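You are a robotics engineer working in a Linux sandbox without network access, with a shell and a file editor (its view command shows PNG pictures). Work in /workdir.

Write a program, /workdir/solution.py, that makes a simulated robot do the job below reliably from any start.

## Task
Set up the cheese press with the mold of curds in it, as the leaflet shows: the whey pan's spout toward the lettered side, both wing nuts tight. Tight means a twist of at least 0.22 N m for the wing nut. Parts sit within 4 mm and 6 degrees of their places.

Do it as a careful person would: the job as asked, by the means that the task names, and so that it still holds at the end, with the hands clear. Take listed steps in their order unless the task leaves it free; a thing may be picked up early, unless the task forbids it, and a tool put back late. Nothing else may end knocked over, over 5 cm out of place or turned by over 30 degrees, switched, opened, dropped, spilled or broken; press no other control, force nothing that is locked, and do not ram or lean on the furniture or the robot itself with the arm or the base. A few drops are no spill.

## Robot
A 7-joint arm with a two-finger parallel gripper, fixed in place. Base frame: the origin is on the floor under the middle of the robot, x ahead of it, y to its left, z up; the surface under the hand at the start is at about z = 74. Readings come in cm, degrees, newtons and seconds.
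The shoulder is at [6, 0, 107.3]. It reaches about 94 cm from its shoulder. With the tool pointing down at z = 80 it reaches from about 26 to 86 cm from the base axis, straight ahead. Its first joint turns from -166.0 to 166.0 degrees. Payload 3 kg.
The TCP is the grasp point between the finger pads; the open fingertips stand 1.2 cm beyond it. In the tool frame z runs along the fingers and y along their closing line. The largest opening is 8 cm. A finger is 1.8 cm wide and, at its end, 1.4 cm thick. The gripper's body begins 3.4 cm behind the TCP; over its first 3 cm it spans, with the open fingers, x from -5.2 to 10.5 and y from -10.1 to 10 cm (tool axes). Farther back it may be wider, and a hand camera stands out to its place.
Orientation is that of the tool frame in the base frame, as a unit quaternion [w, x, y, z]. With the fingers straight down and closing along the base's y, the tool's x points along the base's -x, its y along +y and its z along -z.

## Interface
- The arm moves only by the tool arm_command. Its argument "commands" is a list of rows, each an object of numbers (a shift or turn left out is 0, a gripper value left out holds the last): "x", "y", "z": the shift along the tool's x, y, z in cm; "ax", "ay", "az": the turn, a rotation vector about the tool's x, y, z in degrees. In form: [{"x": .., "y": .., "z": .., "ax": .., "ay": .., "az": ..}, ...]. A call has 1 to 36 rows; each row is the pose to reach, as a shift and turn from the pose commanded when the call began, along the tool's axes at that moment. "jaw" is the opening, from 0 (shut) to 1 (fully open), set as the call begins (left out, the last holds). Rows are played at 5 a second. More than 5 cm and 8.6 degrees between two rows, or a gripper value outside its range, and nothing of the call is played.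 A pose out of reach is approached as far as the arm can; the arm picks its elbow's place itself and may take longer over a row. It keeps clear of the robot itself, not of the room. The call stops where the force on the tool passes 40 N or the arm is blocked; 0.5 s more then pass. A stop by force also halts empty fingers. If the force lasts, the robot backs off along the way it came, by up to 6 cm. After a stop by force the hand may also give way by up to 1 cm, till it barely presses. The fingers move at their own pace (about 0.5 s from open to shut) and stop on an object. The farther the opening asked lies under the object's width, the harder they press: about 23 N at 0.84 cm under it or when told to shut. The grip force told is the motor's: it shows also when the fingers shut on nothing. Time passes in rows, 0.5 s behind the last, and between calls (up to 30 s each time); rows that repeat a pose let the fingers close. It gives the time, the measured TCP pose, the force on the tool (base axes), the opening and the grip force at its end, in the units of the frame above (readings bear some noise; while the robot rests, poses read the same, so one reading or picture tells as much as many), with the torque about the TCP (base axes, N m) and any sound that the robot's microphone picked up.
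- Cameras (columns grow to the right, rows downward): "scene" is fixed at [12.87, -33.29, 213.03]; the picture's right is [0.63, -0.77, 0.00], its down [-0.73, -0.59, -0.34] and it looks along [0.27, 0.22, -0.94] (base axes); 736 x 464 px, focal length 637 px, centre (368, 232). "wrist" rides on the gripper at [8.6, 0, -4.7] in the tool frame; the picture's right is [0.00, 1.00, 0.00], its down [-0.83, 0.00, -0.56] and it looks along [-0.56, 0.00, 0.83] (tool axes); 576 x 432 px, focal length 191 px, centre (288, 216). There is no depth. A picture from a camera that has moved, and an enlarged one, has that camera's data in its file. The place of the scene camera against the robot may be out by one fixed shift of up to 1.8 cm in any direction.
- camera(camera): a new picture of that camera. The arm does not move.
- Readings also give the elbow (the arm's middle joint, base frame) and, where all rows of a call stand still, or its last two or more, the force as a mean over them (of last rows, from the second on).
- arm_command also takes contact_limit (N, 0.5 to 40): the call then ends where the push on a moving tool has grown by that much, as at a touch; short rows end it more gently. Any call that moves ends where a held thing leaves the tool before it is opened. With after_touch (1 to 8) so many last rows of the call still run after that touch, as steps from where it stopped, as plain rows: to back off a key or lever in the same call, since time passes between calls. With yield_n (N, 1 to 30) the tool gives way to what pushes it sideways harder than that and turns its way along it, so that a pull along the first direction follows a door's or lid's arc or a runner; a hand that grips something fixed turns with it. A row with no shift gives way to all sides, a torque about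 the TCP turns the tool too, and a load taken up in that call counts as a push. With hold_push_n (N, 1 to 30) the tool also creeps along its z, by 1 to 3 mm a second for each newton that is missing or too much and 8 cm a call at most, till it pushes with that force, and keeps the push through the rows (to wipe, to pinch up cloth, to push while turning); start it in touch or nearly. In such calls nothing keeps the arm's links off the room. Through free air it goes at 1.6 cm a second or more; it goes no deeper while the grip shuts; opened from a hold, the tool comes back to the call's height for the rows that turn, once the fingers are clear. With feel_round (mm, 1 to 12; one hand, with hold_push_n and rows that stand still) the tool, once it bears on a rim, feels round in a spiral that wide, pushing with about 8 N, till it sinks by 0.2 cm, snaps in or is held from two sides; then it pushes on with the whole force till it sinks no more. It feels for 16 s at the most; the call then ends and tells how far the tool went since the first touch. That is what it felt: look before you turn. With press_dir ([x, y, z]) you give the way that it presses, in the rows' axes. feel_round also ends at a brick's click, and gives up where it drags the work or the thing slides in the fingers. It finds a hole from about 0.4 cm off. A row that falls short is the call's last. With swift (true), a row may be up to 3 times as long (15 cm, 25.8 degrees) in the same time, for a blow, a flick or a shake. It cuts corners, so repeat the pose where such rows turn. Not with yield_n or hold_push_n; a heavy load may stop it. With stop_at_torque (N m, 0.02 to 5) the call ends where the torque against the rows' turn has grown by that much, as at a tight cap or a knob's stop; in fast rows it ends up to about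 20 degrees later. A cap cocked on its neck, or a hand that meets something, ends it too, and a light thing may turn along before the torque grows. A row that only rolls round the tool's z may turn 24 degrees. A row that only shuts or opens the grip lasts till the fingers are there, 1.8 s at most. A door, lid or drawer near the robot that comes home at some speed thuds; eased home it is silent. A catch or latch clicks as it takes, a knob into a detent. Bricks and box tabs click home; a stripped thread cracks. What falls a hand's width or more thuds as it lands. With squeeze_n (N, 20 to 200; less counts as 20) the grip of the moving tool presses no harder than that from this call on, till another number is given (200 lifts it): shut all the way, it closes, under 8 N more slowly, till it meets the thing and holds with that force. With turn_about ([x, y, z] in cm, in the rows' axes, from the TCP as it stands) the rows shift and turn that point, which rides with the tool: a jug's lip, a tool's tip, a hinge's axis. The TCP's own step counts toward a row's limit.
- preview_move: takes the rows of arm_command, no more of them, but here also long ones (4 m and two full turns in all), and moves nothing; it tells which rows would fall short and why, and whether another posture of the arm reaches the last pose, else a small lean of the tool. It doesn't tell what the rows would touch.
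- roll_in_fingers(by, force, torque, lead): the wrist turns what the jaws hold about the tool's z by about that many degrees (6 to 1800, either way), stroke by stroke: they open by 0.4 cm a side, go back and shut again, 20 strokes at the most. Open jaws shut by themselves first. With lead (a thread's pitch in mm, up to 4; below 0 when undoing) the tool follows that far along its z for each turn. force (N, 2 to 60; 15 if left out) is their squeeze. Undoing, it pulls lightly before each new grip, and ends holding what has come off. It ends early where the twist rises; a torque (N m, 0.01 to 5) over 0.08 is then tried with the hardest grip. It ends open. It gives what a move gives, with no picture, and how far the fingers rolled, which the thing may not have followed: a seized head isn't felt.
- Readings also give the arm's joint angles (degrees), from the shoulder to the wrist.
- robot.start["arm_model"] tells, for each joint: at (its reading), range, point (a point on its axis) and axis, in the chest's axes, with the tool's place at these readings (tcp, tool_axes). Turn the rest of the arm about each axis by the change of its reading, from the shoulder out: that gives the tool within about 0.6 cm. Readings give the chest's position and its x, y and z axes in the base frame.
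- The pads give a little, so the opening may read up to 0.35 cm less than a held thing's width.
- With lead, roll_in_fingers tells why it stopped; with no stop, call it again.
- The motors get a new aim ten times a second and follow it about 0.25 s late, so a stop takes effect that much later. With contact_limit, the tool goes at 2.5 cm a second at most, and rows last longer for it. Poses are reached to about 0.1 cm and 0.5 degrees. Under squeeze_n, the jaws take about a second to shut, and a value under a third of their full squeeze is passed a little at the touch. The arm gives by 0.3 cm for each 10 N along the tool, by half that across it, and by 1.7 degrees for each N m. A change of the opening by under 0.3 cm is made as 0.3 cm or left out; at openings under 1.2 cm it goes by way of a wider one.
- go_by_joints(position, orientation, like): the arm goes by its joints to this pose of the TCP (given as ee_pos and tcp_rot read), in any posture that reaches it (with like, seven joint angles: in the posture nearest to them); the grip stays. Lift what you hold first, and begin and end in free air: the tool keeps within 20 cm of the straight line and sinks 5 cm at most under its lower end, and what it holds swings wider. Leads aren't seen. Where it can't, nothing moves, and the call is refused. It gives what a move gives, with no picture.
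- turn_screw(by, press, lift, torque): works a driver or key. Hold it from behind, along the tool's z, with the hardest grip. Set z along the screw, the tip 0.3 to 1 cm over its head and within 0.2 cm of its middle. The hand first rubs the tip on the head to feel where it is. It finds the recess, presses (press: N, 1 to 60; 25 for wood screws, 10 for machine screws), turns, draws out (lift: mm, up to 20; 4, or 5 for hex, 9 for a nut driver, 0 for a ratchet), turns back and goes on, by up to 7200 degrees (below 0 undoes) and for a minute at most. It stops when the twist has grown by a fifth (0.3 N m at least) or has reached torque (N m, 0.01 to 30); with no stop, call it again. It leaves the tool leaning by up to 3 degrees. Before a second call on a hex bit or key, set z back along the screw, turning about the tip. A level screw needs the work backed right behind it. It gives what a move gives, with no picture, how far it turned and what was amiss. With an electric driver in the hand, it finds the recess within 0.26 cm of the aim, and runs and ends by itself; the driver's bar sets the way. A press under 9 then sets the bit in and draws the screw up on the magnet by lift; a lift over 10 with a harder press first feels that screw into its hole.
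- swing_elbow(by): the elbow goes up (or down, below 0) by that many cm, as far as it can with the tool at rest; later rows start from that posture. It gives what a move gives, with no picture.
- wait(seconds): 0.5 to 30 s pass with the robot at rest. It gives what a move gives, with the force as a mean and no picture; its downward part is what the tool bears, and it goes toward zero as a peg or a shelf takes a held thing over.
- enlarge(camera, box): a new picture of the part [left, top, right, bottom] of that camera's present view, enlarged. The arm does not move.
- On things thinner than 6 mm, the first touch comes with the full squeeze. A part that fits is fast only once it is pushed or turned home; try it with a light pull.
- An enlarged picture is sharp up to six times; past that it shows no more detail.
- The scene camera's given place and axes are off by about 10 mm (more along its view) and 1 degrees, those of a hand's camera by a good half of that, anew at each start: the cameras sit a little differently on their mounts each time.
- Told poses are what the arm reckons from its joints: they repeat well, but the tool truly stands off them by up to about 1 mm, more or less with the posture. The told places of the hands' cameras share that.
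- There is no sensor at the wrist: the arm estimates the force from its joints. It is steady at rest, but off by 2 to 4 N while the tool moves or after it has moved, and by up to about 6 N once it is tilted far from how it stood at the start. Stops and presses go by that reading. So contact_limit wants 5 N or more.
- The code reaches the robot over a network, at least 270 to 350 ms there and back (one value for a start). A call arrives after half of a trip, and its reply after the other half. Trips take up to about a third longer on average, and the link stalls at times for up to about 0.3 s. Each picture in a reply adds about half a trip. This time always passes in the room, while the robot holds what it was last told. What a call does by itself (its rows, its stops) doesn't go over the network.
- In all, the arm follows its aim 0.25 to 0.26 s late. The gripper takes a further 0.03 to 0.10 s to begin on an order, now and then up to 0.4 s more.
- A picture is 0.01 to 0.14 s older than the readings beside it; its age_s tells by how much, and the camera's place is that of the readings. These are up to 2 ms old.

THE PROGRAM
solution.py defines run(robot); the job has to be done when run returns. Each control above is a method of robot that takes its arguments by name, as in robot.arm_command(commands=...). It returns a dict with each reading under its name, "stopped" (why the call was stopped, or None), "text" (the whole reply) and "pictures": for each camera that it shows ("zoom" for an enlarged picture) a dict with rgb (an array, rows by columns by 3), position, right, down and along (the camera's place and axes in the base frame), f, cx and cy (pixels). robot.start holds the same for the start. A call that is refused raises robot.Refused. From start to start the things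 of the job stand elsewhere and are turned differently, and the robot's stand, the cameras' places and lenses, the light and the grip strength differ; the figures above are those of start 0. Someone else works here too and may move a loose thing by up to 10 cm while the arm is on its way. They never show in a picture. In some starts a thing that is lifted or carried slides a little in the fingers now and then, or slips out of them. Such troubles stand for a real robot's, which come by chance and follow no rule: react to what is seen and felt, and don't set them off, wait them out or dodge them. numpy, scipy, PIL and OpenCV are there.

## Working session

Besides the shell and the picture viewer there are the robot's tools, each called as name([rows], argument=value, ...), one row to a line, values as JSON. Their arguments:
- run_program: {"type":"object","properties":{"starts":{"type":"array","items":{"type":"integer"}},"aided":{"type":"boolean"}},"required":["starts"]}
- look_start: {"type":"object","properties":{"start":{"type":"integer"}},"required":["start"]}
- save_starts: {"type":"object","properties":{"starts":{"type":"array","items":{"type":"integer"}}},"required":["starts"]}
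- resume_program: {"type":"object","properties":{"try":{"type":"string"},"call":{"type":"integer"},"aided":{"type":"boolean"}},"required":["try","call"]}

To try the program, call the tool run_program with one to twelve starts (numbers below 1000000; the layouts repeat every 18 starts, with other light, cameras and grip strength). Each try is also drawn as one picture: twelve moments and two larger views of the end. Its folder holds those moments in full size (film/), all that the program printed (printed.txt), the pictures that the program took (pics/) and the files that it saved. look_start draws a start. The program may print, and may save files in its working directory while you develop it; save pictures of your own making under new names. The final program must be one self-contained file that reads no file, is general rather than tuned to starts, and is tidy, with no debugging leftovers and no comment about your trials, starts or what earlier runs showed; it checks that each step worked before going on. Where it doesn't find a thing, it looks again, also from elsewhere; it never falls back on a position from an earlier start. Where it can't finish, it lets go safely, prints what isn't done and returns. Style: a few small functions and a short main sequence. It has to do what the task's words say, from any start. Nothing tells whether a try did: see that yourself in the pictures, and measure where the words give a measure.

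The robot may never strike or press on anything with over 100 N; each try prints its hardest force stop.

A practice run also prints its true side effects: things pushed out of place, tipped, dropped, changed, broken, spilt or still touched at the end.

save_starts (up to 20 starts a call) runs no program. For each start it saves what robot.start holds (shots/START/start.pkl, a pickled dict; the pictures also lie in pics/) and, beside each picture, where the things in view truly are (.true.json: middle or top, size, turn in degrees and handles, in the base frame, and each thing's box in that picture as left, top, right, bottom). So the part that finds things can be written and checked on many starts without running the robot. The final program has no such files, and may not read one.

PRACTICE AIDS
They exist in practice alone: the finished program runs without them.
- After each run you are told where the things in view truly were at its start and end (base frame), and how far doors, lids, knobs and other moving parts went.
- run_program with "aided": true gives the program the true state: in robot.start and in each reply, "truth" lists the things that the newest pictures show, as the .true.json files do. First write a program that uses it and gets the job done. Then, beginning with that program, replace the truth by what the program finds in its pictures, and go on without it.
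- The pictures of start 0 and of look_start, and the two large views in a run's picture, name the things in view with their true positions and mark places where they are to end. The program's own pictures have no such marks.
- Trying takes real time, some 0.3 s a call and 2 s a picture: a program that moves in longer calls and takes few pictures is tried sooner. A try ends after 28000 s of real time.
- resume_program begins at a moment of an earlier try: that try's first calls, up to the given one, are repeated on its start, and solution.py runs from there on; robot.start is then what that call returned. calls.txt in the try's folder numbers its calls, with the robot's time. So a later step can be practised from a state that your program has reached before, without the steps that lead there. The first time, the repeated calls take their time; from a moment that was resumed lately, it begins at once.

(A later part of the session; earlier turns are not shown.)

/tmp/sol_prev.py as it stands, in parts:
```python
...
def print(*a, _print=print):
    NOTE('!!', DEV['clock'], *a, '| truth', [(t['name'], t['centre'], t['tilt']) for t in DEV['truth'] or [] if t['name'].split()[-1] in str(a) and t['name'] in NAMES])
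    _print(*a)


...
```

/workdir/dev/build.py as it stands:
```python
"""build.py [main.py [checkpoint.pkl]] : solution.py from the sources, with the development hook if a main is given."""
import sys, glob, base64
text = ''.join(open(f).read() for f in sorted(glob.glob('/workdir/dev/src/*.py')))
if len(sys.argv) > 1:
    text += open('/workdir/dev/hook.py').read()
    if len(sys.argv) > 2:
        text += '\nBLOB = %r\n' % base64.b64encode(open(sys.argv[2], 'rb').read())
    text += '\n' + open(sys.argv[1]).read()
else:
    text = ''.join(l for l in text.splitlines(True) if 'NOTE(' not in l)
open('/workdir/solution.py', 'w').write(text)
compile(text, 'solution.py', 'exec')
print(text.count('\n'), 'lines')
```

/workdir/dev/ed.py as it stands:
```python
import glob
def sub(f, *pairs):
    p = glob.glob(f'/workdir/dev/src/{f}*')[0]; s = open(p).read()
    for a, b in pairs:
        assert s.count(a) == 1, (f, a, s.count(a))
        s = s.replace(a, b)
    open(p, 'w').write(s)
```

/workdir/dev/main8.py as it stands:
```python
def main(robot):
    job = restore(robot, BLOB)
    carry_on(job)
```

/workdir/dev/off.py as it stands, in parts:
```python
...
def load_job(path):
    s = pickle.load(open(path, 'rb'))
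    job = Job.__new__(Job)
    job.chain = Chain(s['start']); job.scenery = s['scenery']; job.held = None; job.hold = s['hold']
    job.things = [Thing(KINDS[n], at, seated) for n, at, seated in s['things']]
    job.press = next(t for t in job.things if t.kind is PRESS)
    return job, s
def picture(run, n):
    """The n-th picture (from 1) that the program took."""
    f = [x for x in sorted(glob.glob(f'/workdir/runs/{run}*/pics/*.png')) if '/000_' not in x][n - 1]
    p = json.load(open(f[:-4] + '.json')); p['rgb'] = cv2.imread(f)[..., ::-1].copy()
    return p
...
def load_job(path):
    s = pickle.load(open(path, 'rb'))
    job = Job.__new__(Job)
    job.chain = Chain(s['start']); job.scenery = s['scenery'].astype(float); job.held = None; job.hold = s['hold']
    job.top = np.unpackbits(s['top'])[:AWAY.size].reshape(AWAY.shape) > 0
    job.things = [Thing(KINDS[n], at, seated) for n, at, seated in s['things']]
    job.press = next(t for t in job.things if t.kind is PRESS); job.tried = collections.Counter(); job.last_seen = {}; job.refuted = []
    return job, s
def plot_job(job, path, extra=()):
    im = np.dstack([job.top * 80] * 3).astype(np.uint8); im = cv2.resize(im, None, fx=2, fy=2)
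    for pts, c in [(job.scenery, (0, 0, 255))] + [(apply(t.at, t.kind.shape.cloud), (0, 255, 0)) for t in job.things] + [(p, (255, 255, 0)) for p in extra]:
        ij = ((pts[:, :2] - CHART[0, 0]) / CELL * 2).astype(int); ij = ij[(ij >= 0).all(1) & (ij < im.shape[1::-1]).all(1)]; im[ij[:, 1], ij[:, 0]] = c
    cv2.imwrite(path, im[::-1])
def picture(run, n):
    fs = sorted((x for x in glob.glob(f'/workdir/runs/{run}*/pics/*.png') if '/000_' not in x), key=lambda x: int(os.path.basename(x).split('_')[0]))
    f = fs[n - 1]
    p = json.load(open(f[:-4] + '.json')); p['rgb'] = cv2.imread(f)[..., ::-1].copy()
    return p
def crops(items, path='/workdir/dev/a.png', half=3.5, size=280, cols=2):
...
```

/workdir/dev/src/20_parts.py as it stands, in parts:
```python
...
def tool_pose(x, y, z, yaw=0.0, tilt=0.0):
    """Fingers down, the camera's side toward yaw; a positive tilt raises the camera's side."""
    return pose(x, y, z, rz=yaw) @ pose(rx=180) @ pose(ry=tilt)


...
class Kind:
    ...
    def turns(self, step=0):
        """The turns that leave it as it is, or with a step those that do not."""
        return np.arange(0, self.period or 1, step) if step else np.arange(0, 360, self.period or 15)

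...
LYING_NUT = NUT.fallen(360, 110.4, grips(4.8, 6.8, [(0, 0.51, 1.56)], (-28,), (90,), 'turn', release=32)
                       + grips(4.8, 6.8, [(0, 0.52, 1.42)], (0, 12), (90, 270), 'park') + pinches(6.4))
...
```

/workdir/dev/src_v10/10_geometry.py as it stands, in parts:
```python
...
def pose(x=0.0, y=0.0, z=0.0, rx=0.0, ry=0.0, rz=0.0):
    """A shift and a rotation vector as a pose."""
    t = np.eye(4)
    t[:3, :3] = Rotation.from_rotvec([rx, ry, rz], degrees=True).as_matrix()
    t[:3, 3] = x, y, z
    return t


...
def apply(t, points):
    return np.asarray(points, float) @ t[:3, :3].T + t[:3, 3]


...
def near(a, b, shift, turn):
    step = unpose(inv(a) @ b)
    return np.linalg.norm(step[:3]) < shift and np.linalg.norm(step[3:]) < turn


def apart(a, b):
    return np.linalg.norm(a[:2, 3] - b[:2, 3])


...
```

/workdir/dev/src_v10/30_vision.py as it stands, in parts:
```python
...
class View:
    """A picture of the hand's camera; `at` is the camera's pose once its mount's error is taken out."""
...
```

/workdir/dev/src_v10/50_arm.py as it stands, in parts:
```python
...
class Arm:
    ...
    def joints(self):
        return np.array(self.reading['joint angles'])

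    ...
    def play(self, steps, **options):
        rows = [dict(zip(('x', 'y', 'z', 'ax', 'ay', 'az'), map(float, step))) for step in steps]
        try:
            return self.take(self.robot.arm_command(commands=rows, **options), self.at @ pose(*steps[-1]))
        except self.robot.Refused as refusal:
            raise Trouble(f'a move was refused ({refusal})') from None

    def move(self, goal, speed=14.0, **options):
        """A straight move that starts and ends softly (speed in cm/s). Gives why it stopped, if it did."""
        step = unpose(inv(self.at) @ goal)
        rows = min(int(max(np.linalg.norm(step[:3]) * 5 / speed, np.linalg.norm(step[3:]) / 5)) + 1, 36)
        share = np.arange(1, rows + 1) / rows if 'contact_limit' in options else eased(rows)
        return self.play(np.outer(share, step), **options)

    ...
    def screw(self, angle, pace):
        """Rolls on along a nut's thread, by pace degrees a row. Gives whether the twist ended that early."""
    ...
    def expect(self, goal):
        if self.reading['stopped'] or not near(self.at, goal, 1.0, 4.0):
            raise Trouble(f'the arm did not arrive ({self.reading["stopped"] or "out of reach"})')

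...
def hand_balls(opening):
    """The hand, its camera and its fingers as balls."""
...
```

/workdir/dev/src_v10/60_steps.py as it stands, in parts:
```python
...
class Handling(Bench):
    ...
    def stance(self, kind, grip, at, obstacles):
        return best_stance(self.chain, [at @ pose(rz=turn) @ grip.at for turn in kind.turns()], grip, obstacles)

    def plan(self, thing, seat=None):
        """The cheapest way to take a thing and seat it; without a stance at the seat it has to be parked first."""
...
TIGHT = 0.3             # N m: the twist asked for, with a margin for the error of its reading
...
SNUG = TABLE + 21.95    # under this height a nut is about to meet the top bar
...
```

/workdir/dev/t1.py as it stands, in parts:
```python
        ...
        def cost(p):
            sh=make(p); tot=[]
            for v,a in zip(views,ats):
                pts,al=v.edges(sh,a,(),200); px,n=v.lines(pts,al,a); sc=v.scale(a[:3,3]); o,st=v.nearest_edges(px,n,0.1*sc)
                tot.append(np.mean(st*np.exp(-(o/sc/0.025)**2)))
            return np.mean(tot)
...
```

```bash
cd /workdir; n=$(grep -n "checkpoint run_down9" runs/069_start153/log.txt | cut -d: -f1); sed -n "$n,\$p" runs/069_start153/log.txt | cut -c1-200 | head -90
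```

```text
== checkpoint run_down9 call 351 clock 736.1 real 867
> reach wing nut g0 seat cost 0.8 sw -45
   #352 738s arm 3 [ 0.   -0.   -5.85  0.   -0.   -0.  ]  -> [ 49.89 -11.28 103.72] F [ 1.9 -3.6 -0.5] M [ 0.36 -0.07 -0.07] w 6.78 0.1 60  
   #353 742s arm 15 [ 10.89  33.04   0.    -0.     0.   -26.95]  -> [ 78.73   8.17 103.69] F [ 0.6 -2.2 -0.1] M [ 0.17 -0.26 -0.18] w 6.78 0.0 [ 0 36  9 71 -6 73 57]  
   #354 744s go_ 0   -> [ 78.69   8.1  103.68] F [ 0.9 -3.4 -0.6] M [ 0.25 -0.17 -0.12] w 6.78 0.0 [ 21  38 -21  71  13  74  47]  
   #355 745s go_ 0   -> [ 78.7    8.14 103.7 ] F [ 1.3 -1.6 -1.9] M [ 0.24 -0.12 -0.04] w 6.78 0.1 [ 34  43 -43  70  28  77  40]  
   #356 746s arm 2 [0. 0. 0. 0. 0. 0.] {'jaw': 0.85} -> [ 78.7    8.12 103.7 ] F [ 1.3 -1.7 -1.9] M [ 0.25 -0.13 -0.03] w 6.78 0.1 40  
 fit p130 wing nut q 0.92 at [78.92  8.26 74.  ] tilt 0.0 moved [-0.02 -0.01  0.    0.   -0.    0.02] err [0.12 0.16 0.  ] 0.7 true tilt 0
   #358 757s arm 36 [-0.01  0.1  21.77 -0.02  0.05  0.19] {'contact_limit': 12} -> [78.8   8.21 81.97] F [ 2.  -0.7  1.8] M [ 0.09  0.   -0.02] w 6.78 0.0 [ 32  58 -35  78  35  56  36]  
 fit p131 wing nut q 0.94 at [78.9   8.29 74.  ] tilt 0.0 moved [ 0.01  0.03  0.    0.   -0.   -0.43] err [0.1  0.19 0.  ] 0.2 true tilt 0
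   #360 760s arm 7 [-0.02 -0.02  3.46 -0.03  0.04  0.63] {'contact_limit': 12} -> [78.81  8.18 78.48] F [ 1.7 -0.6  0.9] M [ 0.11 -0.09 -0.11] w 6.78 0.0 37  
   #361 762s arm 6 [-0.   0.   2.5 -0.  -0.   0. ] {'contact_limit': 8} -> [78.79  8.18 75.96] F [ 0.3 -2.6 -0.3] M [ 0.43 -0.14  0.  ] w 6.78 0.1 37  
   #362 764s arm 2 [0. 0. 0. 0. 0. 0.] {'jaw': 0.0, 'squeeze_n': 20} -> [78.78  8.18 75.96] F [ 0.2 -2.5 -0.4] M [ 0.42 -0.15 -0.01] w 4.67 19.8 37  
   #363 765s arm 3 [-0.  0. -3.  0.  0. -0.]  -> [78.73  8.14 79.04] F [ 0.4 -1.5 -0.7] M [ 0.18 -0.16 -0.14] w 4.67 18.4 37  
 fit p132 wing nut q 0.88 at [78.89  8.21 77.05] tilt 0.18 moved [-0.02  0.    0.01  0.07 -0.02 -0.1 ] err [0.09 0.21 0.05] -0.0 true tilt 0
 fit p132 wing nut q 0.92 at [78.9   8.19 77.02] tilt 0.22 moved [-0.06 -0.    0.03  0.06  0.18 -0.28] err [0.1  0.19 0.02] 0.1 true tilt 0
   #365 769s arm 10 [ -0.02  -0.04 -25.96   0.    -0.    -0.  ]  -> [ 78.74   8.07 105.01] F [ 0.7 -1.9 -0.7] M [ 0.2  -0.15 -0.05] w 4.67 18.6 [ 33  43 -42  69  27  78  42]  
   #366 771s go_ 0   -> [ 78.72   8.13 104.93] F [ 0.  -0.7 -0.8] M [ 0.12 -0.17  0.01] w 4.67 19.5 [ 14  36 -11  70   7  74  51]  
   #367 774s arm 8 [  7.82 -15.76   0.02  -0.1    0.01 -31.76]  -> [ 64.34   4.05 104.99] F [ 1.  -0.4 -0.2] M [ 0.12 -0.16 -0.04] w 1.7 0.0 [ 13   8 -10 112   1  60  24] stopped in row 7: the held th
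!! 773.5 Again: the arm did not arrive (stopped in row 7: the held thing left the tool; the commanded pose is now the measured one). | truth []
> recover 
   #368 775s arm 2 [0. 0. 0. 0. 0. 0.] {'jaw': 0.0} -> [ 64.34   4.06 104.99] F [ 1.4 -0.3  0. ] M [ 0.11 -0.12 -0.06] w 0.0 5.6 24  
   #369 776s arm 2 [0. 0. 0. 0. 0. 0.] {'jaw': 0.85} -> [ 64.34   4.06 104.99] F [ 1.3 -0.2 -0.1] M [ 0.1  -0.12 -0.06] w 6.78 0.0 24  
   #370 778s arm 2 [0. 0. 0. 0. 0. 0.] {'jaw': 0.85} -> [ 64.34   4.06 104.99] F [ 1.4 -0.3  0. ] M [ 0.12 -0.11 -0.06] w 6.78 0.1 24  
> reach wing nut g0 seat cost 0.2 sw 0
   #371 780s arm 3 [ 2.17 -1.49  1.26 -0.    0.   -0.1 ]  -> [ 61.78   3.44 103.74] F [ 1.6 -1.5  1.1] M [ 0.17 -0.07 -0.05] w 6.78 0.1 24  
   #372 781s arm 2 [0. 0. 0. 0. 0. 0.] {'jaw': 0.85} -> [ 61.78   3.44 103.72] F [ 1.4 -1.3  1.2] M [ 0.16 -0.09 -0.06] w 6.78 0.1 24  
 fit p133 wing nut q 0.2 at [60.52  3.88 95.8 ] tilt 0.0 moved [ 0.04 -0.07  0.   -0.   -0.    1.44] err [10.62 15.28 -0.1 ] 88.4 true tilt 0
!! 780.8 Again: the wing nut is not where it was. | truth [('wing nut', [81.2, 22.4, 74.8], 106), ('wing nut', [49.9, -11.4, 97.1], 0)]
> recover 
   #374 783s arm 2 [0. 0. 0. 0. 0. 0.] {'jaw': 0.85} -> [ 61.78   3.44 103.73] F [ 1.4 -1.4  1.2] M [ 0.17 -0.09 -0.05] w 6.78 0.0 24  
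> seek wing nut
   #375 785s arm 6 [  5.45  -2.49  -8.22   0.04  -0.1  -24.62]  -> [ 55.73   3.09 111.93] F [ 2.7 -2.7 -0.6] M [ 0.37  0.07 -0.1 ] w 6.78 0.0 2  
 SURVEY 4
 FIND wing nut LYING1 [81.57 22.25] 52 err 0.4 TRUE [([81.2, 22.4, 74.8], 106), ([49.9, -11.4, 97.1], 0)] 0
> reach wing nut g0 turn cost 6.8 sw 0
   #383 796s arm 15 [-26.41  17.82   8.15  10.05 -26.64  40.28]  -> [ 81.06  22.52 103.76] F [-0.3 -1.6  0. ] M [ 0.16 -0.13  0.08] w 6.78 0.0 [ 28  38  -9  74 -22  55  69]  
   #384 797s arm 2 [0. 0. 0. 0. 0. 0.] {'jaw': 0.85} -> [ 81.05  22.49 103.78] F [-0.4 -1.8  0.2] M [ 0.18 -0.13  0.08] w 6.78 0.0 69  
 fit p141 wing nut q 0.75 at [81.42 22.4  74.  ] tilt 0.0 moved [ 0.02 -0.    0.    0.    0.   -0.01] err [0.22 0.   0.9 ] -2.7 true tilt 106
   #386 808s arm 36 [10.6   0.01 19.56  0.03  0.05  0.19] {'contact_limit': 12} -> [80.9  22.67 81.59] F [-0.3 -1.   0.6] M [ 0.17 -0.18  0.09] w 6.78 0.0 [ 28  56 -12  76 -25  36  79]  
 fit p142 wing nut q 0.65 at [81.47 22.35 74.  ] tilt 0.0 moved [-0.01  0.03  0.    0.    0.   -1.09] err [ 0.27 -0.05  0.9 ] -5.7 true tilt 106
   #388 811s arm 8 [ 1.59 -0.01  3.21  1.49  0.06  2.9 ] {'contact_limit': 12} -> [80.97 22.58 78.02] F [ 0.5 -2.2  0.9] M [ 0.22 -0.06  0.15] w 6.78 0.0 [ 29  61 -13  72 -24  37  83]  
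   #389 813s arm 6 [ 1.17 -0.    2.21 -0.    0.    0.  ] {'contact_limit': 8} -> [81.06 22.68 77.29] F [ 0.  -1.1  0.3] M [ 0.16 -0.22  0.03] w 6.78 0.0 83 stopped in row 5: TOUCH; the commanded pose 
!! 812.6 Again: the arm did not arrive (stopped in row 5: the force on the tool changed by as much as was asked; the commanded pose now lies on the row's line, as far along as the tool got). | truth [
> recover 
   #390 814s arm 2 [0. 0. 0. 0. 0. 0.] {'jaw': 0.85} -> [81.02 22.61 77.34] F [1.4 0.9 0.8] M [ 0.04 -0.07 -0.11] w 6.78 0.0 83  
   #391 817s arm 10 [-12.42   0.46 -23.56   0.     0.     0.  ]  -> [ 81.29  22.91 103.91] F [ 1.1  0.3 -0.4] M [-0.04 -0.22 -0.08] w 6.78 0.1 [ 30  40 -12  71 -20  58  71]  
> reach wing nut g0 turn cost 7.8 sw 0
   #392 819s arm 2 [ 0.06 -0.46  0.05 -0.01  0.02 -0.16]  -> [ 80.96  22.63 103.81] F [ 0.8 -0.2 -1.2] M [ 0.07 -0.19 -0.02] w 6.78 0.1 72  
   #393 820s go_ 0   -> [ 80.98  22.66 103.86] F [ 0.6 -1.2  1.6] M [ 0.13 -0.06  0.06] w 6.78 0.1 [ 22  39  -1  72 -28  59  75]  
   #394 821s arm 2 [0. 0. 0. 0. 0. 0.] {'jaw': 0.85} -> [ 81.    22.61 103.86] F [ 1.  -0.6 -0.5] M [ 0.01 -0.1   0.06] w 6.78 0.1 75  
 fit p143 wing nut q 0.62 at [81.43 22.36 74.  ] tilt 0.0 moved [-0.02 -0.04  0.    0.    0.    1.33] err [ 0.23 -0.04  0.9 ] -0.4 true tilt 106
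   #396 832s arm 36 [10.53 -0.12 19.69 -2.5   0.01 -4.8 ] {'contact_limit': 12} -> [80.84 22.48 81.46] F [ 1.   1.1 -0.4] M [-0.1  -0.12 -0.07] w 6.78 0.1 [ 23  55  -5  77 -33  37  81]  
 fit p144 wing nut q 0.68 at [81.48 22.36 74.  ] tilt 0.0 moved [-0.06 -0.05  0.   -0.    0.   -1.31] err [ 0.28 -0.04  0.9 ] -5.7 true tilt 106
   #398 835s arm 7 [ 1.6   0.15  3.08  2.48 -0.12  5.06] {'contact_limit': 12} -> [80.97 22.66 78.03] F [ 1.  -0.5  0.5] M [ 0.1  -0.06  0.03] w 6.78 0.0 86  
   #399 837s arm 6 [ 1.17  0.    2.21  0.   -0.    0.  ] {'contact_limit': 8} -> [81.01 22.69 77.15] F [-1.7 -0.9  3. ] M [ 0.25 -0.12  0.07] w 6.78 0.0 87 stopped in row 5: TOUCH; the commanded pose 
!! 836.8 Again: the arm did not arrive (stopped in row 5: the force on the tool changed by as much as was asked; the commanded pose now lies on the row's line, as far along as the tool got). | truth [
> recover 
   #400 838s arm 2 [0. 0. 0. 0. 0. 0.] {'jaw': 0.85} -> [80.96 22.62 77.21] F [-0.4 -0.2  1.2] M [-0.01 -0.12  0.  ] w 6.78 0.1 86  
   #401 841s arm 10 [-12.5    0.35 -23.64  -0.     0.    -0.  ]  -> [ 81.02  22.92 103.92] F [ 0.  -1.3 -1.7] M [ 0.06 -0.17 -0.13] w 6.78 0.1 [ 25  39  -4  71 -26  59  74]  
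> reach wing nut g1 park cost 8.0 sw 0
   #402 844s arm 7 [ 1.   -1.79 -0.34  0.72 27.88 -0.29]  -> [ 79.08  22.24 103.69] F [-0.4 -1.7 -1.9] M [ 0.25 -0.23 -0.17] w 6.78 0.1 60  
   #403 845s arm 2 [0. 0. 0. 0. 0. 0.] {'jaw': 0.85} -> [ 79.09  22.23 103.71] F [-1.  -1.4 -0.6] M [ 0.24 -0.29 -0.15] w 6.78 0.1 60  
 fit p145 wing nut q 0.73 at [81.42 22.37 74.  ] tilt 0.0 moved [-0.03 -0.03  0.    0.    0.   -0.8 ] err [ 0.22 -0.03  0.9 ] -2.5 true tilt 106
   #405 856s arm 36 [-1.05  1.56 22.3  -0.31  0.2  -3.26] {'contact_limit': 12} -> [80.87 22.52 81.41] F [-0.4 -1.3 -1.1] M [ 0.03 -0.13 -0.03] w 6.78 0.0 [14 64  5 56 -5 61 57]  
 fit p146 wing nut q 0.72 at [81.43 22.38 74.  ] tilt 0.0 moved [ 0.02 -0.01  0.    0.   -0.   -0.29] err [ 0.23 -0.02  0.9 ] -4.8 true tilt 106
   #407 858s arm 7 [-0.03  0.13  3.5  -0.47  0.05  2.01] {'contact_limit': 12} -> [80.9  22.54 77.86] F [ 1.8 -0.6 -0.9] M [ 0.14  0.14 -0.05] w 6.78 0.0 58  
   #408 860s arm 6 [ 0.  -0.   2.5 -0.  -0.  -0. ] {'contact_limit': 8} -> [81.   22.57 76.72] F [ 0.2 -1.6  1.5] M [ 0.15 -0.07 -0.02] w 6.78 0.1 58 stopped in row 5: TOUCH; the commanded pose now li
!! 860.4 Again: the arm did not arrive (stopped in row 5: the force on the tool changed by as much as was asked; the commanded pose now lies on the row's line, as far along as the tool got). | truth [
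> recover 
   #409 862s arm 2 [0. 0. 0. 0. 0. 0.] {'jaw': 0.85} -> [80.9  22.56 76.71] F [ 0.5 -1.1  3.2] M [ 0.12 -0.13 -0.06] w 6.78 0.2 58  
   #410 865s arm 10 [  1.12  -1.62 -27.02   0.    -0.     0.  ]  -> [ 78.98  21.98 103.76] F [ 0.3 -1.5 -2.2] M [ 0.1  -0.07 -0.2 ] w 6.78 0.0 [14 45  4 56 -3 79 58]  
> reach wing nut g2 park cost 8.1 sw 0
   #411 874s arm 36 [   0.08   -0.03    0.01    0.06    0.17 -178.52]  -> [ 78.9   21.98 103.77] F [-0.1 -0.8 -1. ] M [ 0.12 -0.24 -0.17] w 6.78 0.1 [   1   48   29   56  -21   80 -114]  
   #412 875s arm 2 [-0.    0.    0.   -0.    0.   -1.44]  -> [ 78.9   21.99 103.75] F [ 1.3 -1.6  1.5] M [ 0.11 -0.11 -0.13] w 6.78 0.0 -115  
   #413 877s go_ 0   -> [ 79.04  22.06 103.69] F [ 0.3 -1.  -0.5] M [ 0.06 -0.13 -0.14] w 6.78 0.1 [  17   45    0   56    0   79 -123]  
   #414 878s arm 2 [0. 0. 0. 0. 0. 0.] {'jaw': 0.85} -> [ 79.05  22.04 103.69] F [ 0.4 -1.1 -0.2] M [ 0.08 -0.14 -0.14] w 6.78 0.1 -123  
 fit p147 wing nut q 0.71 at [81.4  22.41 74.  ] tilt 0.0 moved [0.   0.04 0.   0.   0.   0.82] err [0.2  0.01 0.9 ] 0.0 true tilt 106
   #416 889s arm 36 [ 1.07 -1.64 22.34  0.03  0.16 -4.81] {'contact_limit': 12} -> [80.88 22.55 81.43] F [ 0.6 -1.8 -0.2] M [ 0.12 -0.11 -0.01] w 6.78 0.1 [  16   64    2   56   -2   60 -128]  
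 fit p148 wing nut q 0.73 at [81.41 22.39 74.  ] tilt 0.0 moved [-0.01 -0.01  0.    0.    0.   -0.73] err [ 0.21 -0.01  0.9 ] 1.3 true tilt 106
   #418 892s arm 8 [-0.03 -0.01  3.56 -0.07  0.15 -1.03] {'contact_limit': 12} -> [80.85 22.62 77.76] F [ 1.  -2.6  0.3] M [ 0.19 -0.11 -0.06] w 6.78 0.1 [  16   68    2   54   -3   58 -128]  
   #419 894s arm 6 [-0.  -0.   2.5  0.   0.  -0. ] {'contact_limit': 8} -> [80.93 22.65 76.71] F [ 0.2 -0.6  1.4] M [ 0.08 -0.22 -0.12] w 6.78 0.0 -128 stopped in row 5: TOUCH; the commanded pose now 
!! 893.5 Again: the arm did not arrive (stopped in row 5: the force on the tool changed by as much as was asked; the commanded pose now lies on the row's line, as far along as the tool got). | truth [
> recover 
   #420 895s arm 2 [0. 0. 0. 0. 0. 0.] {'jaw': 0.85} -> [80.88 22.64 76.69] F [ 1.  -1.2  1.1] M [ 0.15 -0.15 -0.1 ] w 6.78 0.0 -128  
   #421 898s arm 10 [ -1.1    1.55 -27.01  -0.     0.     0.  ]  -> [ 78.94  22.01 103.7 ] F [ 0.7 -2.7 -1.3] M [ 0.18 -0.03 -0.26] w 6.78 0.0 [  14   45    4   57   -4   78 -128]  
> reach wing nut g0 turn cost 8.8 sw 0
   #422 906s arm 36 [  1.17  -1.35  -0.1   37.21   4.11 163.23]  -> [ 80.67  22.5  103.79] F [ 1.1 -0.6  1.9] M [ 0.05  0.02 -0.05] w 6.78 0.0 [ 44  41 -34  77   1  52  41]  
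   #423 909s arm 7 [-0.1   0.08  0.03  0.22 -1.95 12.75]  -> [ 80.86  22.54 103.83] F [ 1.3  0.6 -0.7] M [-0.09 -0.04 -0.14] w 6.78 0.1 54  
   #424 911s go_ 0   -> [ 80.91  22.57 103.79] F [ 0.1 -0.4 -0.8] M [-0.06 -0.04 -0.03] w 6.78 0.0 [ 26  37  -7  77 -23  52  66]  
```

```bash
cd /workdir/dev; python3 - <<'E'
from off import *
crops([('069_start153', n, LYING_NUT.shape) for n in (141, 142, 145, 146, 147, 148)], half=4, size=330)
E
n=$(grep -n "1117.5 Again" ../runs/069_start153/log.txt | cut -d: -f1); sed -n "$n,\$p" ../runs/069_start153/log.txt | grep -v "arm 2 \[0. 0\|go_" | cut -c1-190 | head -70
```

```text
!! 1117.5 Again: the arm did not arrive (stopped in row 5: the force on the tool changed by as much as was asked; the commanded pose now lies on the row's line, as far along as the tool got)
> recover 
   #496 1122s arm 10 [  0.09  -0.25 -27.12   0.    -0.    -0.  ]  -> [ 81.04  22.79 103.65] F [-0.6 -1.1 -1.8] M [ 0.06 -0.19 -0.19] w 6.78 0.1 [  15   56    5   37   -4   87 -128]  
> reach wing nut g10 pinch cost 10.5 sw 0
   #497 1128s arm 26 [ -0.84   1.6    0.03  -0.53   0.45 120.28]  -> [ 79.48  21.9  103.67] F [-0.6 -0.3  0.7] M [-0.01 -0.19 -0.06] w 6.78 0.0 [ 22  47 -10  53   7  81 -12]  
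 fit p163 wing nut q 0.69 at [81.42 22.42 74.  ] tilt 0.0 moved [0.05 0.04 0.   0.   0.   1.62] err [0.22 0.02 0.9 ] -1.3 true tilt 106
   #500 1140s arm 36 [-2.   -0.31 22.24 -0.31 -0.38  2.44] {'contact_limit': 12} -> [81.27 22.36 81.45] F [1.3 0.1 0.4] M [-0.1  -0.04 -0.09] w 6.4 0.1 [ 22  65 -10  54  10  62 -11]  
 fit p164 wing nut q 0.72 at [81.49 22.41 74.  ] tilt 0.0 moved [ 0.03 -0.06  0.    0.    0.   -0.86] err [0.29 0.01 0.9 ] -2.1 true tilt 106
   #502 1144s arm 7 [-0.12 -0.09  3.49  0.18 -0.06  0.76] {'contact_limit': 12} -> [81.35 22.28 77.92] F [ 0.5 -1.3 -0.8] M [ 0.18 -0.06 -0.05] w 6.4 0.0 -10  
   #503 1146s arm 5 [ 0.  -0.   2.5 -0.  -0.   0. ] {'contact_limit': 8} -> [81.36 22.29 75.42] F [ 0.7 -1.8  0.8] M [ 0.23 -0.04 -0.01] w 6.4 0.1 -10  
   #505 1153s arm 3 [ 0.   -0.01 -3.    0.   -0.   -0.  ]  -> [81.36 22.29 78.43] F [ 1.2 -1.6  0.5] M [ 0.08  0.06 -0.03] w 1.44 18.6 -10  
> park
   #506 1157s arm 10 [  2.05   0.17 -26.26   0.     0.    -0.  ]  -> [ 79.42  21.66 104.66] F [ 1.2 -2.  -2.7] M [ 0.15  0.03 -0.03] w 1.44 18.9 [ 23  47 -12  52   9  82  -9]  
   #507 1162s arm 18 [ 20.86  26.67   0.01   0.24  -0.3  -82.13]  -> [ 49.86  38.31 104.65] F [ 0.9 -0.7 -1.6] M [ 0.04 -0.05 -0.03] w 1.44 18.8 [ 36   7   6 113  -1  59 -63]  
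   #508 1173s arm 36 [-0.02  0.1  26.5   0.    0.    0.  ] {'contact_limit': 12} -> [49.96 38.3  78.15] F [ 0.2 -2.1 -0.3] M [ 0.15 -0.19 -0.11] w 1.44 18.7 [ 38  34   3 119  -4  28 -61]  
   #509 1175s arm 7 [-0.    0.01  2.5  -0.    0.    0.  ] {'contact_limit': 7} -> [49.95 38.28 75.68] F [-1.7 -1.6  0.7] M [ 0.18 -0.32  0.05] w 1.44 18.7 -62  
> recover 
   #512 1182s arm 11 [  0.02  -0.11 -28.05  -0.    -0.    -0.  ]  -> [ 49.82  38.3  103.69] F [ 0.6 -1.4 -2.6] M [ 0.09 -0.18 -0.21] w 6.4 0.1 [ 36   8   5 114  -1  58 -63]  
> seek wing nut
   #513 1185s arm 14 [ 2.72  5.42 -8.25 -0.23  0.08 63.5 ]  -> [ 45.37  34.27 111.91] F [ 1.3 -0.7 -0.9] M [ 0.1  -0.05 -0.17] w 6.4 0.1 [ 36  -6   5 119   0  68  -1]  
 SURVEY 5
 FIND wing nut LYING1 [49.47 38.19] 103 err 0.32 TRUE [([49.2, 38.0, 74.8], 106), ([49.9, -11.4, 97.1], 0)] 0
> reach wing nut g3 park cost 10.8 sw 0
   #521 1195s arm 10 [-5.08  0.48  8.13 -2.97 11.78 28.08]  -> [ 48.89  37.98 103.8 ] F [-1.5 -1.5 -0.1] M [ 0.15 -0.39 -0.17] w 6.4 0.1 [ 35  12   5 106   5  73  25]  
 fit p172 wing nut q 0.73 at [49.49 38.13 74.  ] tilt 0.0 moved [ 0.02 -0.01  0.    0.    0.    1.27] err [0.29 0.13 0.9 ] -1.3 true tilt 106
   #524 1207s arm 36 [-4.65 -0.2  21.93  0.56 -0.03 -1.57] {'contact_limit': 12} -> [48.89 37.76 81.4 ] F [-0.5 -0.2  1.4] M [-0.04 -0.34 -0.14] w 6.78 0.1 [ 38  32   2 113   5  46  22]  
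 fit p173 wing nut q 0.81 at [49.53 38.11 74.  ] tilt 0.0 moved [-0.03 -0.04  0.    0.   -0.   -0.37] err [0.33 0.11 0.9 ] -3.7 true tilt 106
   #526 1210s arm 8 [-0.8   0.14  3.45 -0.85 -0.08  2.61] {'contact_limit': 12} -> [48.89 37.93 77.85] F [ 0.3 -2.8  0.8] M [ 0.14 -0.15 -0.14] w 6.78 0.0 [ 38  36   2 112   6  42  23]  
   #527 1212s arm 5 [-0.52  0.    2.45 -0.    0.    0.  ] {'contact_limit': 8} -> [48.93 37.95 75.38] F [-0.3 -2.3  2.3] M [ 0.17 -0.28 -0.09] w 6.78 0.3 23  
   #529 1216s arm 3 [ 0.62  0.   -2.93 -0.    0.    0.  ]  -> [48.89 37.93 78.34] F [ 0.9 -2.6 -2.9] M [ 0.06 -0.05 -0.27] w 4.67 18.9 23  
 fit p174 wing nut q 0.69 at [49.49 38.11 76.93] tilt 0.53 moved [ 0.02  0.01  0.01 -0.47  0.28  0.11] err [0.29 0.11 0.83] -4.1 true tilt 106
 fit p174 wing nut q 0.87 at [49.36 38.11 76.96] tilt 5.74 moved [ 0.17 -0.01 -0.06 -2.16 -1.62 -0.68] err [0.16 0.11 0.86] -3.7 true tilt 106
> park
   #531 1220s arm 10 [  5.36   0.04 -25.49  -0.    -0.     0.  ]  -> [ 48.9   37.91 104.41] F [ 0.9 -1.8 -3.4] M [ 0.08 -0.03 -0.32] w 4.67 19.1 [ 36  12   4 106   5  73  26]  
   #532 1223s arm 10 [ -0.63  -0.07  -0.08   7.42  -5.72 -31.69]  -> [ 49.58  37.98 104.34] F [ 0.6 -1.9 -0.1] M [ 0.21 -0.23 -0.2 ] w 4.67 19.2 [ 36  10   6 108  -4  68   0]  
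   #533 1233s arm 36 [-3.05  1.03 26.3   0.   -0.   -0.  ] {'contact_limit': 12} -> [49.6  37.98 81.65] F [ 0.2 -1.7  2.5] M [ 0.17 -0.15  0.01] w 2.88 0.0 [ 39  30   3 116  -6  41   2] stop
!! 1232.9 Again: the arm did not arrive (stopped in row 31: the held thing left the tool; the commanded pose is now the measured one). | truth []
> recover 
   #536 1238s arm 8 [  2.61  -0.86 -22.14   0.     0.    -0.  ]  -> [ 49.55  37.93 104.02] F [ 1.4 -1.4 -0.8] M [ 0.07 -0.06 -0.28] w 6.78 0.1 [ 37  10   5 109  -4  68  -1]  
> seek wing nut
   #537 1240s arm 5 [ 6.39  0.03 -7.32 -2.4  -6.65  3.16]  -> [ 45.41  34.34 111.99] F [-0.4 -1.3 -1. ] M [ 0.16 -0.25 -0.11] w 6.78 0.1 -1  
 SURVEY 6
 FIND wing nut LYING1 [47.47 37.67] 162 err 0.33 TRUE [([47.3, 37.4, 74.8], 106), ([49.9, -11.4, 97.1], 0)] 0
> reach wing nut g3 park cost 10.7 sw 0
   #545 1250s arm 10 [ -3.17   0.87   8.17   3.49  11.59 -30.8 ]  -> [ 47.22  37.13 103.81] F [ 0.2 -3.1  0.5] M [ 0.17 -0.19 -0.07] w 6.78 0.0 [ 37   9   7 110  -7  72 -25]  
 fit p182 wing nut q 0.72 at [47.47 37.7  74.  ] tilt 0.0 moved [ 0.01 -0.02  0.    0.    0.   -0.19] err [0.17 0.3  0.9 ] -1.0 true tilt 106
   #548 1262s arm 36 [-4.74  0.1  21.94 -0.15 -0.14 -0.06] {'contact_limit': 12} -> [47.28 37.23 81.37] F [-0.3 -1.1 -1.2] M [ 0.   -0.3  -0.02] w 6.78 0.0 [ 40  29   4 117 -11  44 -21]  
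 fit p183 wing nut q 0.82 at [47.52 37.77 74.  ] tilt 0.0 moved [-0.03  0.02  0.   -0.   -0.   -0.9 ] err [0.22 0.37 0.9 ] -3.9 true tilt 106
   #550 1266s arm 8 [-0.67  0.04  3.48 -0.45  0.22  2.88] {'contact_limit': 12} -> [47.25 37.22 77.79] F [0.6 0.3 0.9] M [-0.08 -0.19 -0.1 ] w 6.78 0.1 [ 40  34   3 116 -11  42 -17]  
   #551 1268s arm 5 [-0.52 -0.    2.45  0.    0.    0.  ] {'contact_limit': 8} -> [47.18 37.19 75.39] F [ 0.4 -1.8  3.2] M [ 0.11 -0.15 -0.11] w 6.78 0.1 -17 stopped in row 5: TOUCH; the com
!! 1267.8 Again: the arm did not arrive (stopped in row 5: the force on the tool changed by as much as was asked; the commanded pose now lies on the row's line, as far along as the tool got)
!! 1267.8 Not done: the wing nut is not in its place. | truth [('wing nut', [47.3, 37.4, 74.8], 106), ('wing nut', [49.9, -11.4, 97.1], 0)]
> withdraw
> recover
   #553 1272s arm 11 [  6.05  -0.02 -27.74   0.     0.     0.  ]  -> [ 47.15  37.12 103.8 ] F [-0.1 -2.1 -0.7] M [ 0.05 -0.2  -0.27] w 6.78 0.1 [ 38   9   6 110  -7  72 -22]  
   #554 1275s arm 9 [ 16.84   7.07 -11.86  -2.94 -12.06  26.84]  -> [ 35.41  26.51 118.82] F [ 1.5 -1.2 -0.3] M [ 0.06  0.02 -0.32] w 6.78 0.1 [ 37 -30   4 131   2  78  -2]  
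```

View /workdir/dev/a.png

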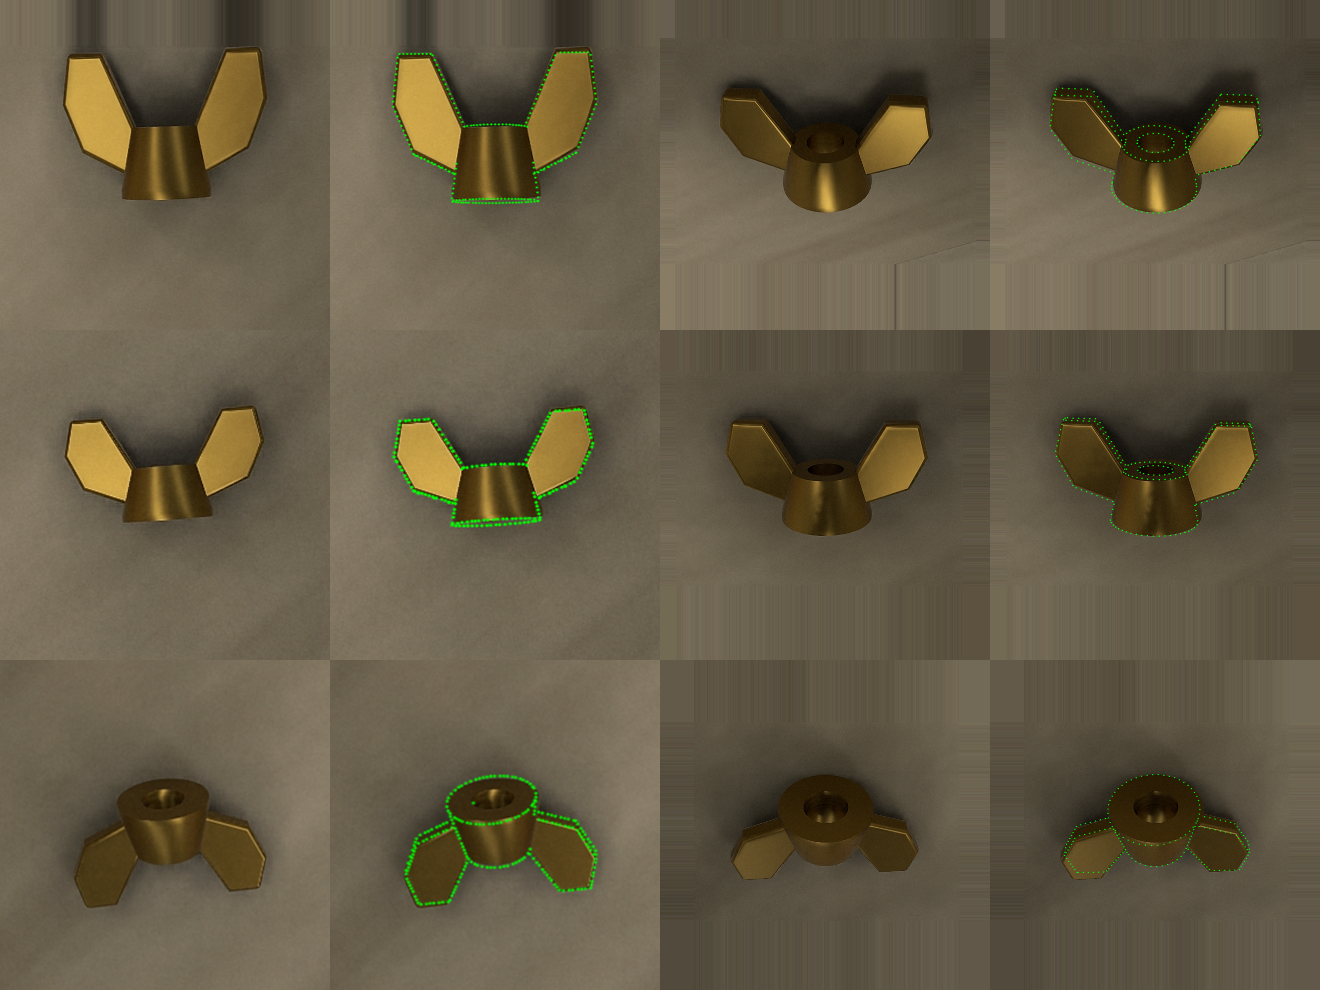

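```bash
cd /workdir/dev; python3 - <<'E'
from off import *
job, s = load_job('/workdir/runs/069_start153/cp_run_down9.pkl')
hand = apply(tool_pose(81, 22.6, 76.7, 52 + 90), hand_balls(6.8)[:, :3])
plot_job(job, 'b.png', [hand])
v = View(picture('069_start153', 134), np.eye(4), 6.8)
a = cv2.resize(v.rgb[..., ::-1], None, fx=1.6, fy=1.6); b = cv2.imread('b.png'); b = cv2.resize(b, (int(b.shape[1] * a.shape[0] / b.shape[0]), a.shape[0]))
cv2.imwrite('a.png', np.hstack([a, b]))
E
```

```text
(no output)
```

View /workdir/dev/a.png

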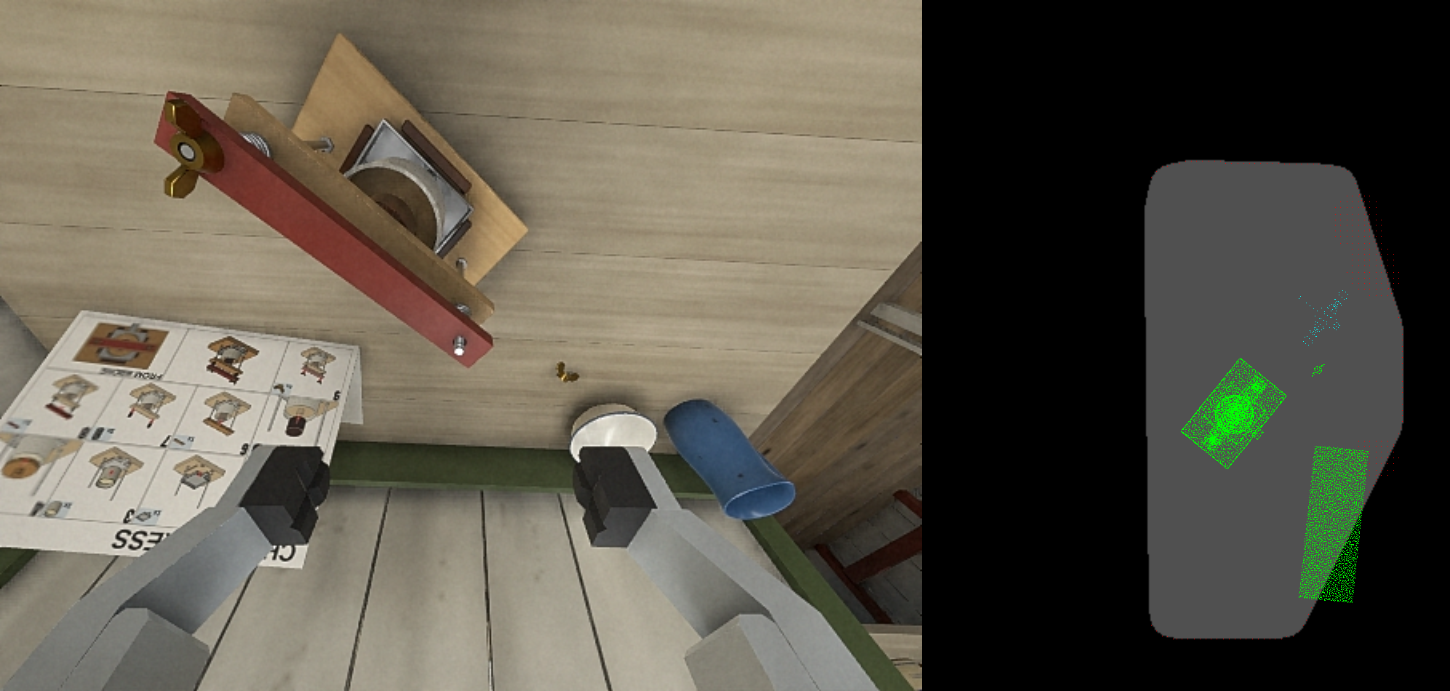

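```bash
cd /workdir/dev; python3 - <<'E'
from ed import sub
sub('50', ('''def best_stance(chain, tools, grip, obstacles):
    """Of several tool poses the one that the arm comes down to with most room; its cost is infinite if none will do."""
    tools = np.array(tools)
''', '''def kinship(a, b):
    """1 for tool poses near each other whose fingers close along the same line, and 2 if they are the same."""
    return int(apart(a, b) < 4 and abs(a[:3, 1] @ b[:3, 1]) > 0.8) + int(near(a, b, 1, 6))


def best_stance(chain, tools, grip, obstacles, misses):
    """Of several tool poses the one with most room and least kin that has missed; if none will do, at infinite cost."""
    tools, missed = np.array(tools), np.array([sum(kinship(at, miss) for miss in misses) for at in tools])
'''),
('''    costs = cramped + strained + np.abs(swivels) / 80 + np.abs(joints[:, 6] + 20) / 400
''', '''    costs = cramped + strained + 1.5 * missed[picks[usable]] + np.abs(swivels) / 80 + np.abs(joints[:, 6] + 20) / 400
'''),
('''        """A slow move down among the things, which ends at any touch."""
        self.move(goal, 2.5, contact_limit=touch)
        self.expect(goal)
''', '''        """A slow move down among the things, which ends at any touch. One at its very end does no harm."""
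        self.move(goal, 2.5, contact_limit=touch)
        if not near(self.at, goal, 0.3, 2.0):
            self.expect(goal)
'''))
sub('60', ("self.tried, self.opening = collections.Counter(), 8.0", "self.tried, self.misses, self.opening = collections.Counter(), [], 8.0"),
('''    def stance(self, kind, grip, at, obstacles):
        return best_stance(self.chain, [at @ pose(rz=turn) @ grip.at for turn in kind.turns()], grip, obstacles)
''', '''    def stance(self, kind, grip, at, obstacles, misses=()):
        return best_stance(self.chain, [at @ pose(rz=turn) @ grip.at for turn in kind.turns()], grip, obstacles, misses)
'''),
("self.stance(kind, grip, thing.at, around), None", "self.stance(kind, grip, thing.at, around, self.misses), None"),
("        self.tried[grip] += 1\n", "        self.misses.append(thing.at @ grip.at)\n"),
("        self.tried[plan.grip] -= 1\n", "        self.misses.clear()\n"),
("        self.tried[grip] -= 1\n", "        self.misses.clear()\n"),
("ATTEMPTS = 16 ", "ATTEMPTS = 24 "))
E
grep -n "tried\|misses" src/60_steps.py; awk 'length>120' src/*.py; grep -n "1154.8" -B14 -A3 ../runs/069_start151/log.txt | cut -c1-190; sed -i 's/job.tried = collections.Counter();/job.tried = collections.Counter(); job.misses = [];/' off.py; cat main21.py; grep -n "781s\|783s" ../runs/069_start153/log.txt | cut -c1-60
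```

```text
240:        self.tried, self.misses, self.opening = collections.Counter(), [], 8.0
249:    def stance(self, kind, grip, at, obstacles, misses=()):
250:        return best_stance(self.chain, [at @ pose(rz=turn) @ grip.at for turn in kind.turns()], grip, obstacles, misses)
256:        for cost, grip in sorted(((g.cost + self.tried[g], g) for g in kind.grips), key=lambda pair: pair[0]):
259:            pick, put = self.stance(kind, grip, thing.at, around, self.misses), None
297:        self.misses.append(thing.at @ grip.at)
309:        self.misses.clear()
317:        self.misses.clear()
378:        self.tried.update(grip for grip in kind.grips if grip.use in ('park', 'pinch'))
467:            nudge = NUDGES[self.tried[step] % len(NUDGES)]
472:            self.tried[step] += 1
596-   #513 1131s arm 11 [   0.      0.      0.      0.      0.   -204.62]  -> [45.88 34.51 98.2 ] F [ 3.4 -1.1 -2.4] M [0.   0.3  0.06] w 6.75 0.1 [  23    3   18  129   -1   48 -144]  
597-   #514 1132s arm 1 [ 0.03 -0.01 -0.03 -0.06  0.3   0.02]  -> [45.88 34.51 98.2 ] F [ 3.3 -1.3 -2.7] M [0.01 0.28 0.12] w 6.75 0.1 -144  
598-   #515 1134s arm 2 [0. 0. 0. 0. 0. 0.] {'jaw': 0.38} -> [45.92 34.49 98.2 ] F [ 2.4 -1.4 -2.1] M [0.01 0.12 0.07] w 3.14 0.0 -144  
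599-   #516 1139s arm 19 [  0.     0.     0.07   0.     0.   204.62] {'stop_at_torque': 0.5} -> [45.91 34.46 98.18] F [ 4.3 -2.2 -2.6] M [ 0.02  0.21 -0.11] w 3.17 0.2 [ 28   3  13 129  -1  
600-   #517 1141s arm 2 [0. 0. 0. 0. 0. 0.] {'jaw': 0.85} -> [45.9  34.47 98.18] F [ 2.7 -1.  -2.4] M [ 0.04  0.23 -0.14] w 6.75 0.0 61  
601-twist 0.03 96.31
602-> turn_nut 
603- fit p191 wing nut q 0.93 at [46.05 34.5  96.24] tilt 0.0 moved [ 0.1  -0.1  -0.07  0.    0.    0.27] err [0.05 0.1  0.04] 0.1 true tilt 0
604-   #519 1145s arm 11 [   0.      0.      0.      0.      0.   -207.25]  -> [45.91 34.51 98.22] F [ 2.5  0.9 -1.8] M [-0.23  0.19 -0.12] w 6.75 0.0 [  21    3   20  129   -2   48 -146]  
605-   #520 1146s arm 1 [-0.02  0.   -0.    0.17 -0.14 -0.  ]  -> [45.92 34.5  98.19] F [ 2.7  0.2 -1.4] M [-0.15  0.26  0.08] w 6.75 0.0 -146  
606-   #521 1149s arm 2 [0. 0. 0. 0. 0. 0.] {'jaw': 0.38} -> [45.91 34.51 98.19] F [ 2.9  1.6 -2.2] M [-0.3   0.29 -0.01] w 2.91 0.1 -146  
607-   #522 1153s arm 19 [  0.     0.     0.07   0.     0.   207.32] {'stop_at_torque': 0.5} -> [45.97 34.46 98.14] F [ 0.4 -1.  -2.6] M [-0.03 -0.09  0.17] w 2.94 1.0 [ 26   3  15 129  -1  
608-   #523 1155s arm 2 [0. 0. 0. 0. 0. 0.] {'jaw': 0.85} -> [45.86 34.47 98.16] F [ 2.  -0.1 -3. ] M [-0.1   0.15 -0.2 ] w 6.82 0.0 61  
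609-twist 0.37 96.24
610:!! 1154.8 Again: a wing nut jams on its rod. | truth [('wing nut', [33.7, 48.9, 97.1], 0), ('wing nut', [46.0, 34.4, 97.4], 0)]
611-> recover 
612-   #524 1156s arm 2 [0. 0. 0. 0. 0. 0.] {'jaw': 0.85} -> [45.86 34.47 98.16] F [ 2.  -0.1 -2.9] M [-0.11  0.15 -0.19] w 6.82 0.2 61  
613-   #525 1158s arm 2 [-0.    0.   -5.58  0.   -0.   -0.  ]  -> [ 45.91  34.4  103.69] F [ 4.6 -0.4 -3.4] M [ 0.1   0.39 -0.06] w 6.82 0.1 60  
def main(robot):
    r = robot.camera(camera='wrist')
    for t in r['truth']:
        if t['name'] in ('whey pan', 'cheese press'): print({k: v for k, v in t.items() if k != 'box'})
    print(r['pictures']['wrist']['position'], robot.wait(seconds=0.5)['ee_pos'])
448:   #372 781s arm 2 [0. 0. 0. 0. 0. 0.] {'jaw': 0.85} -> 
452:   #374 783s arm 2 [0. 0. 0. 0. 0. 0.] {'jaw': 0.85} -> 
```

```bash
cd /workdir; python3 - <<'E'
import glob, numpy as np
A,B=[],[]
for d in sorted(sum((glob.glob(f'runs/{a}_*') for a in ('051','054','056','061','069')),[])):
    st=False
    for l in open(d+'/log.txt',errors='ignore'):
        if l.startswith('> turn_nut'): st=False
        if 'stop_at_torque' in l and 'stopped in' in l: st=True
        if l.startswith('twist'):
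            t,z=map(float,l.split()[1:]); (A if st else B).append((t,z,d[5:]))
print(len(A),'stopped; lowest',sorted(A)[:12]); print(len(B),'not stopped; highest',sorted(B)[::-1][:14])
E
```

```text
143 stopped; lowest [(-0.05, 95.82, '069_start147'), (0.11, 95.78, '061_start135'), (0.16, 95.75, '069_start148'), (0.19, 95.72, '056_start132'), (0.45, 95.81, '056_start129'), (0.47, 95.78, '056_start118'), (0.49, 95.78, '051_start106'), (0.5, 95.72, '056_start132'), (0.5, 95.75, '069_start146'), (0.53, 95.75, '054_start114'), (0.53, 95.76, '069_start151'), (0.53, 95.79, '054_start122')]
1093 not stopped; highest [(0.52, 95.81, '054_start119'), (0.4, 95.82, '054_start120'), (0.37, 96.24, '069_start151'), (0.28, 96.13, '051_start109'), (0.28, 95.77, '069_start155'), (0.25, 95.94, '069_start147'), (0.25, 95.79, '056_start125'), (0.23, 96.25, '054_start114'), (0.22, 95.83, '051_start102'), (0.21, 95.82, '061_start136'), (0.19, 95.77, '069_start147'), (0.17, 95.85, '069_start151'), (0.17, 95.83, '056_start128'), (0.17, 95.79, '051_start103')]
```

```bash
cd /workdir/dev; python3 - <<'E'
from ed import sub
sub('60', ('''        if arm.screw(arm.twist + 60, 12 if nut.at[2, 3] > SNUG else 3):
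            for _ in range(12):
                if arm.torque < free + 2 * TIGHT:
                    arm.play([(0, 0, 0, 0, 0, 1)] * 2)
''', '''        resists = arm.screw(arm.twist + 60, 12 if nut.at[2, 3] > SNUG else 3)
        for _ in range(12):
            if resists and arm.torque < free + 2 * TIGHT:
                arm.play([(0, 0, 0, 0, 0, 1)] * 2)
'''), ("        return wound - arm.torque > TIGHT", "        return resists and wound - arm.torque > TIGHT"))
E
cd /workdir; python3 dev/build.py dev/main8.py runs/069_start153/cp_run_down9.pkl
```

```text
1797 lines
```

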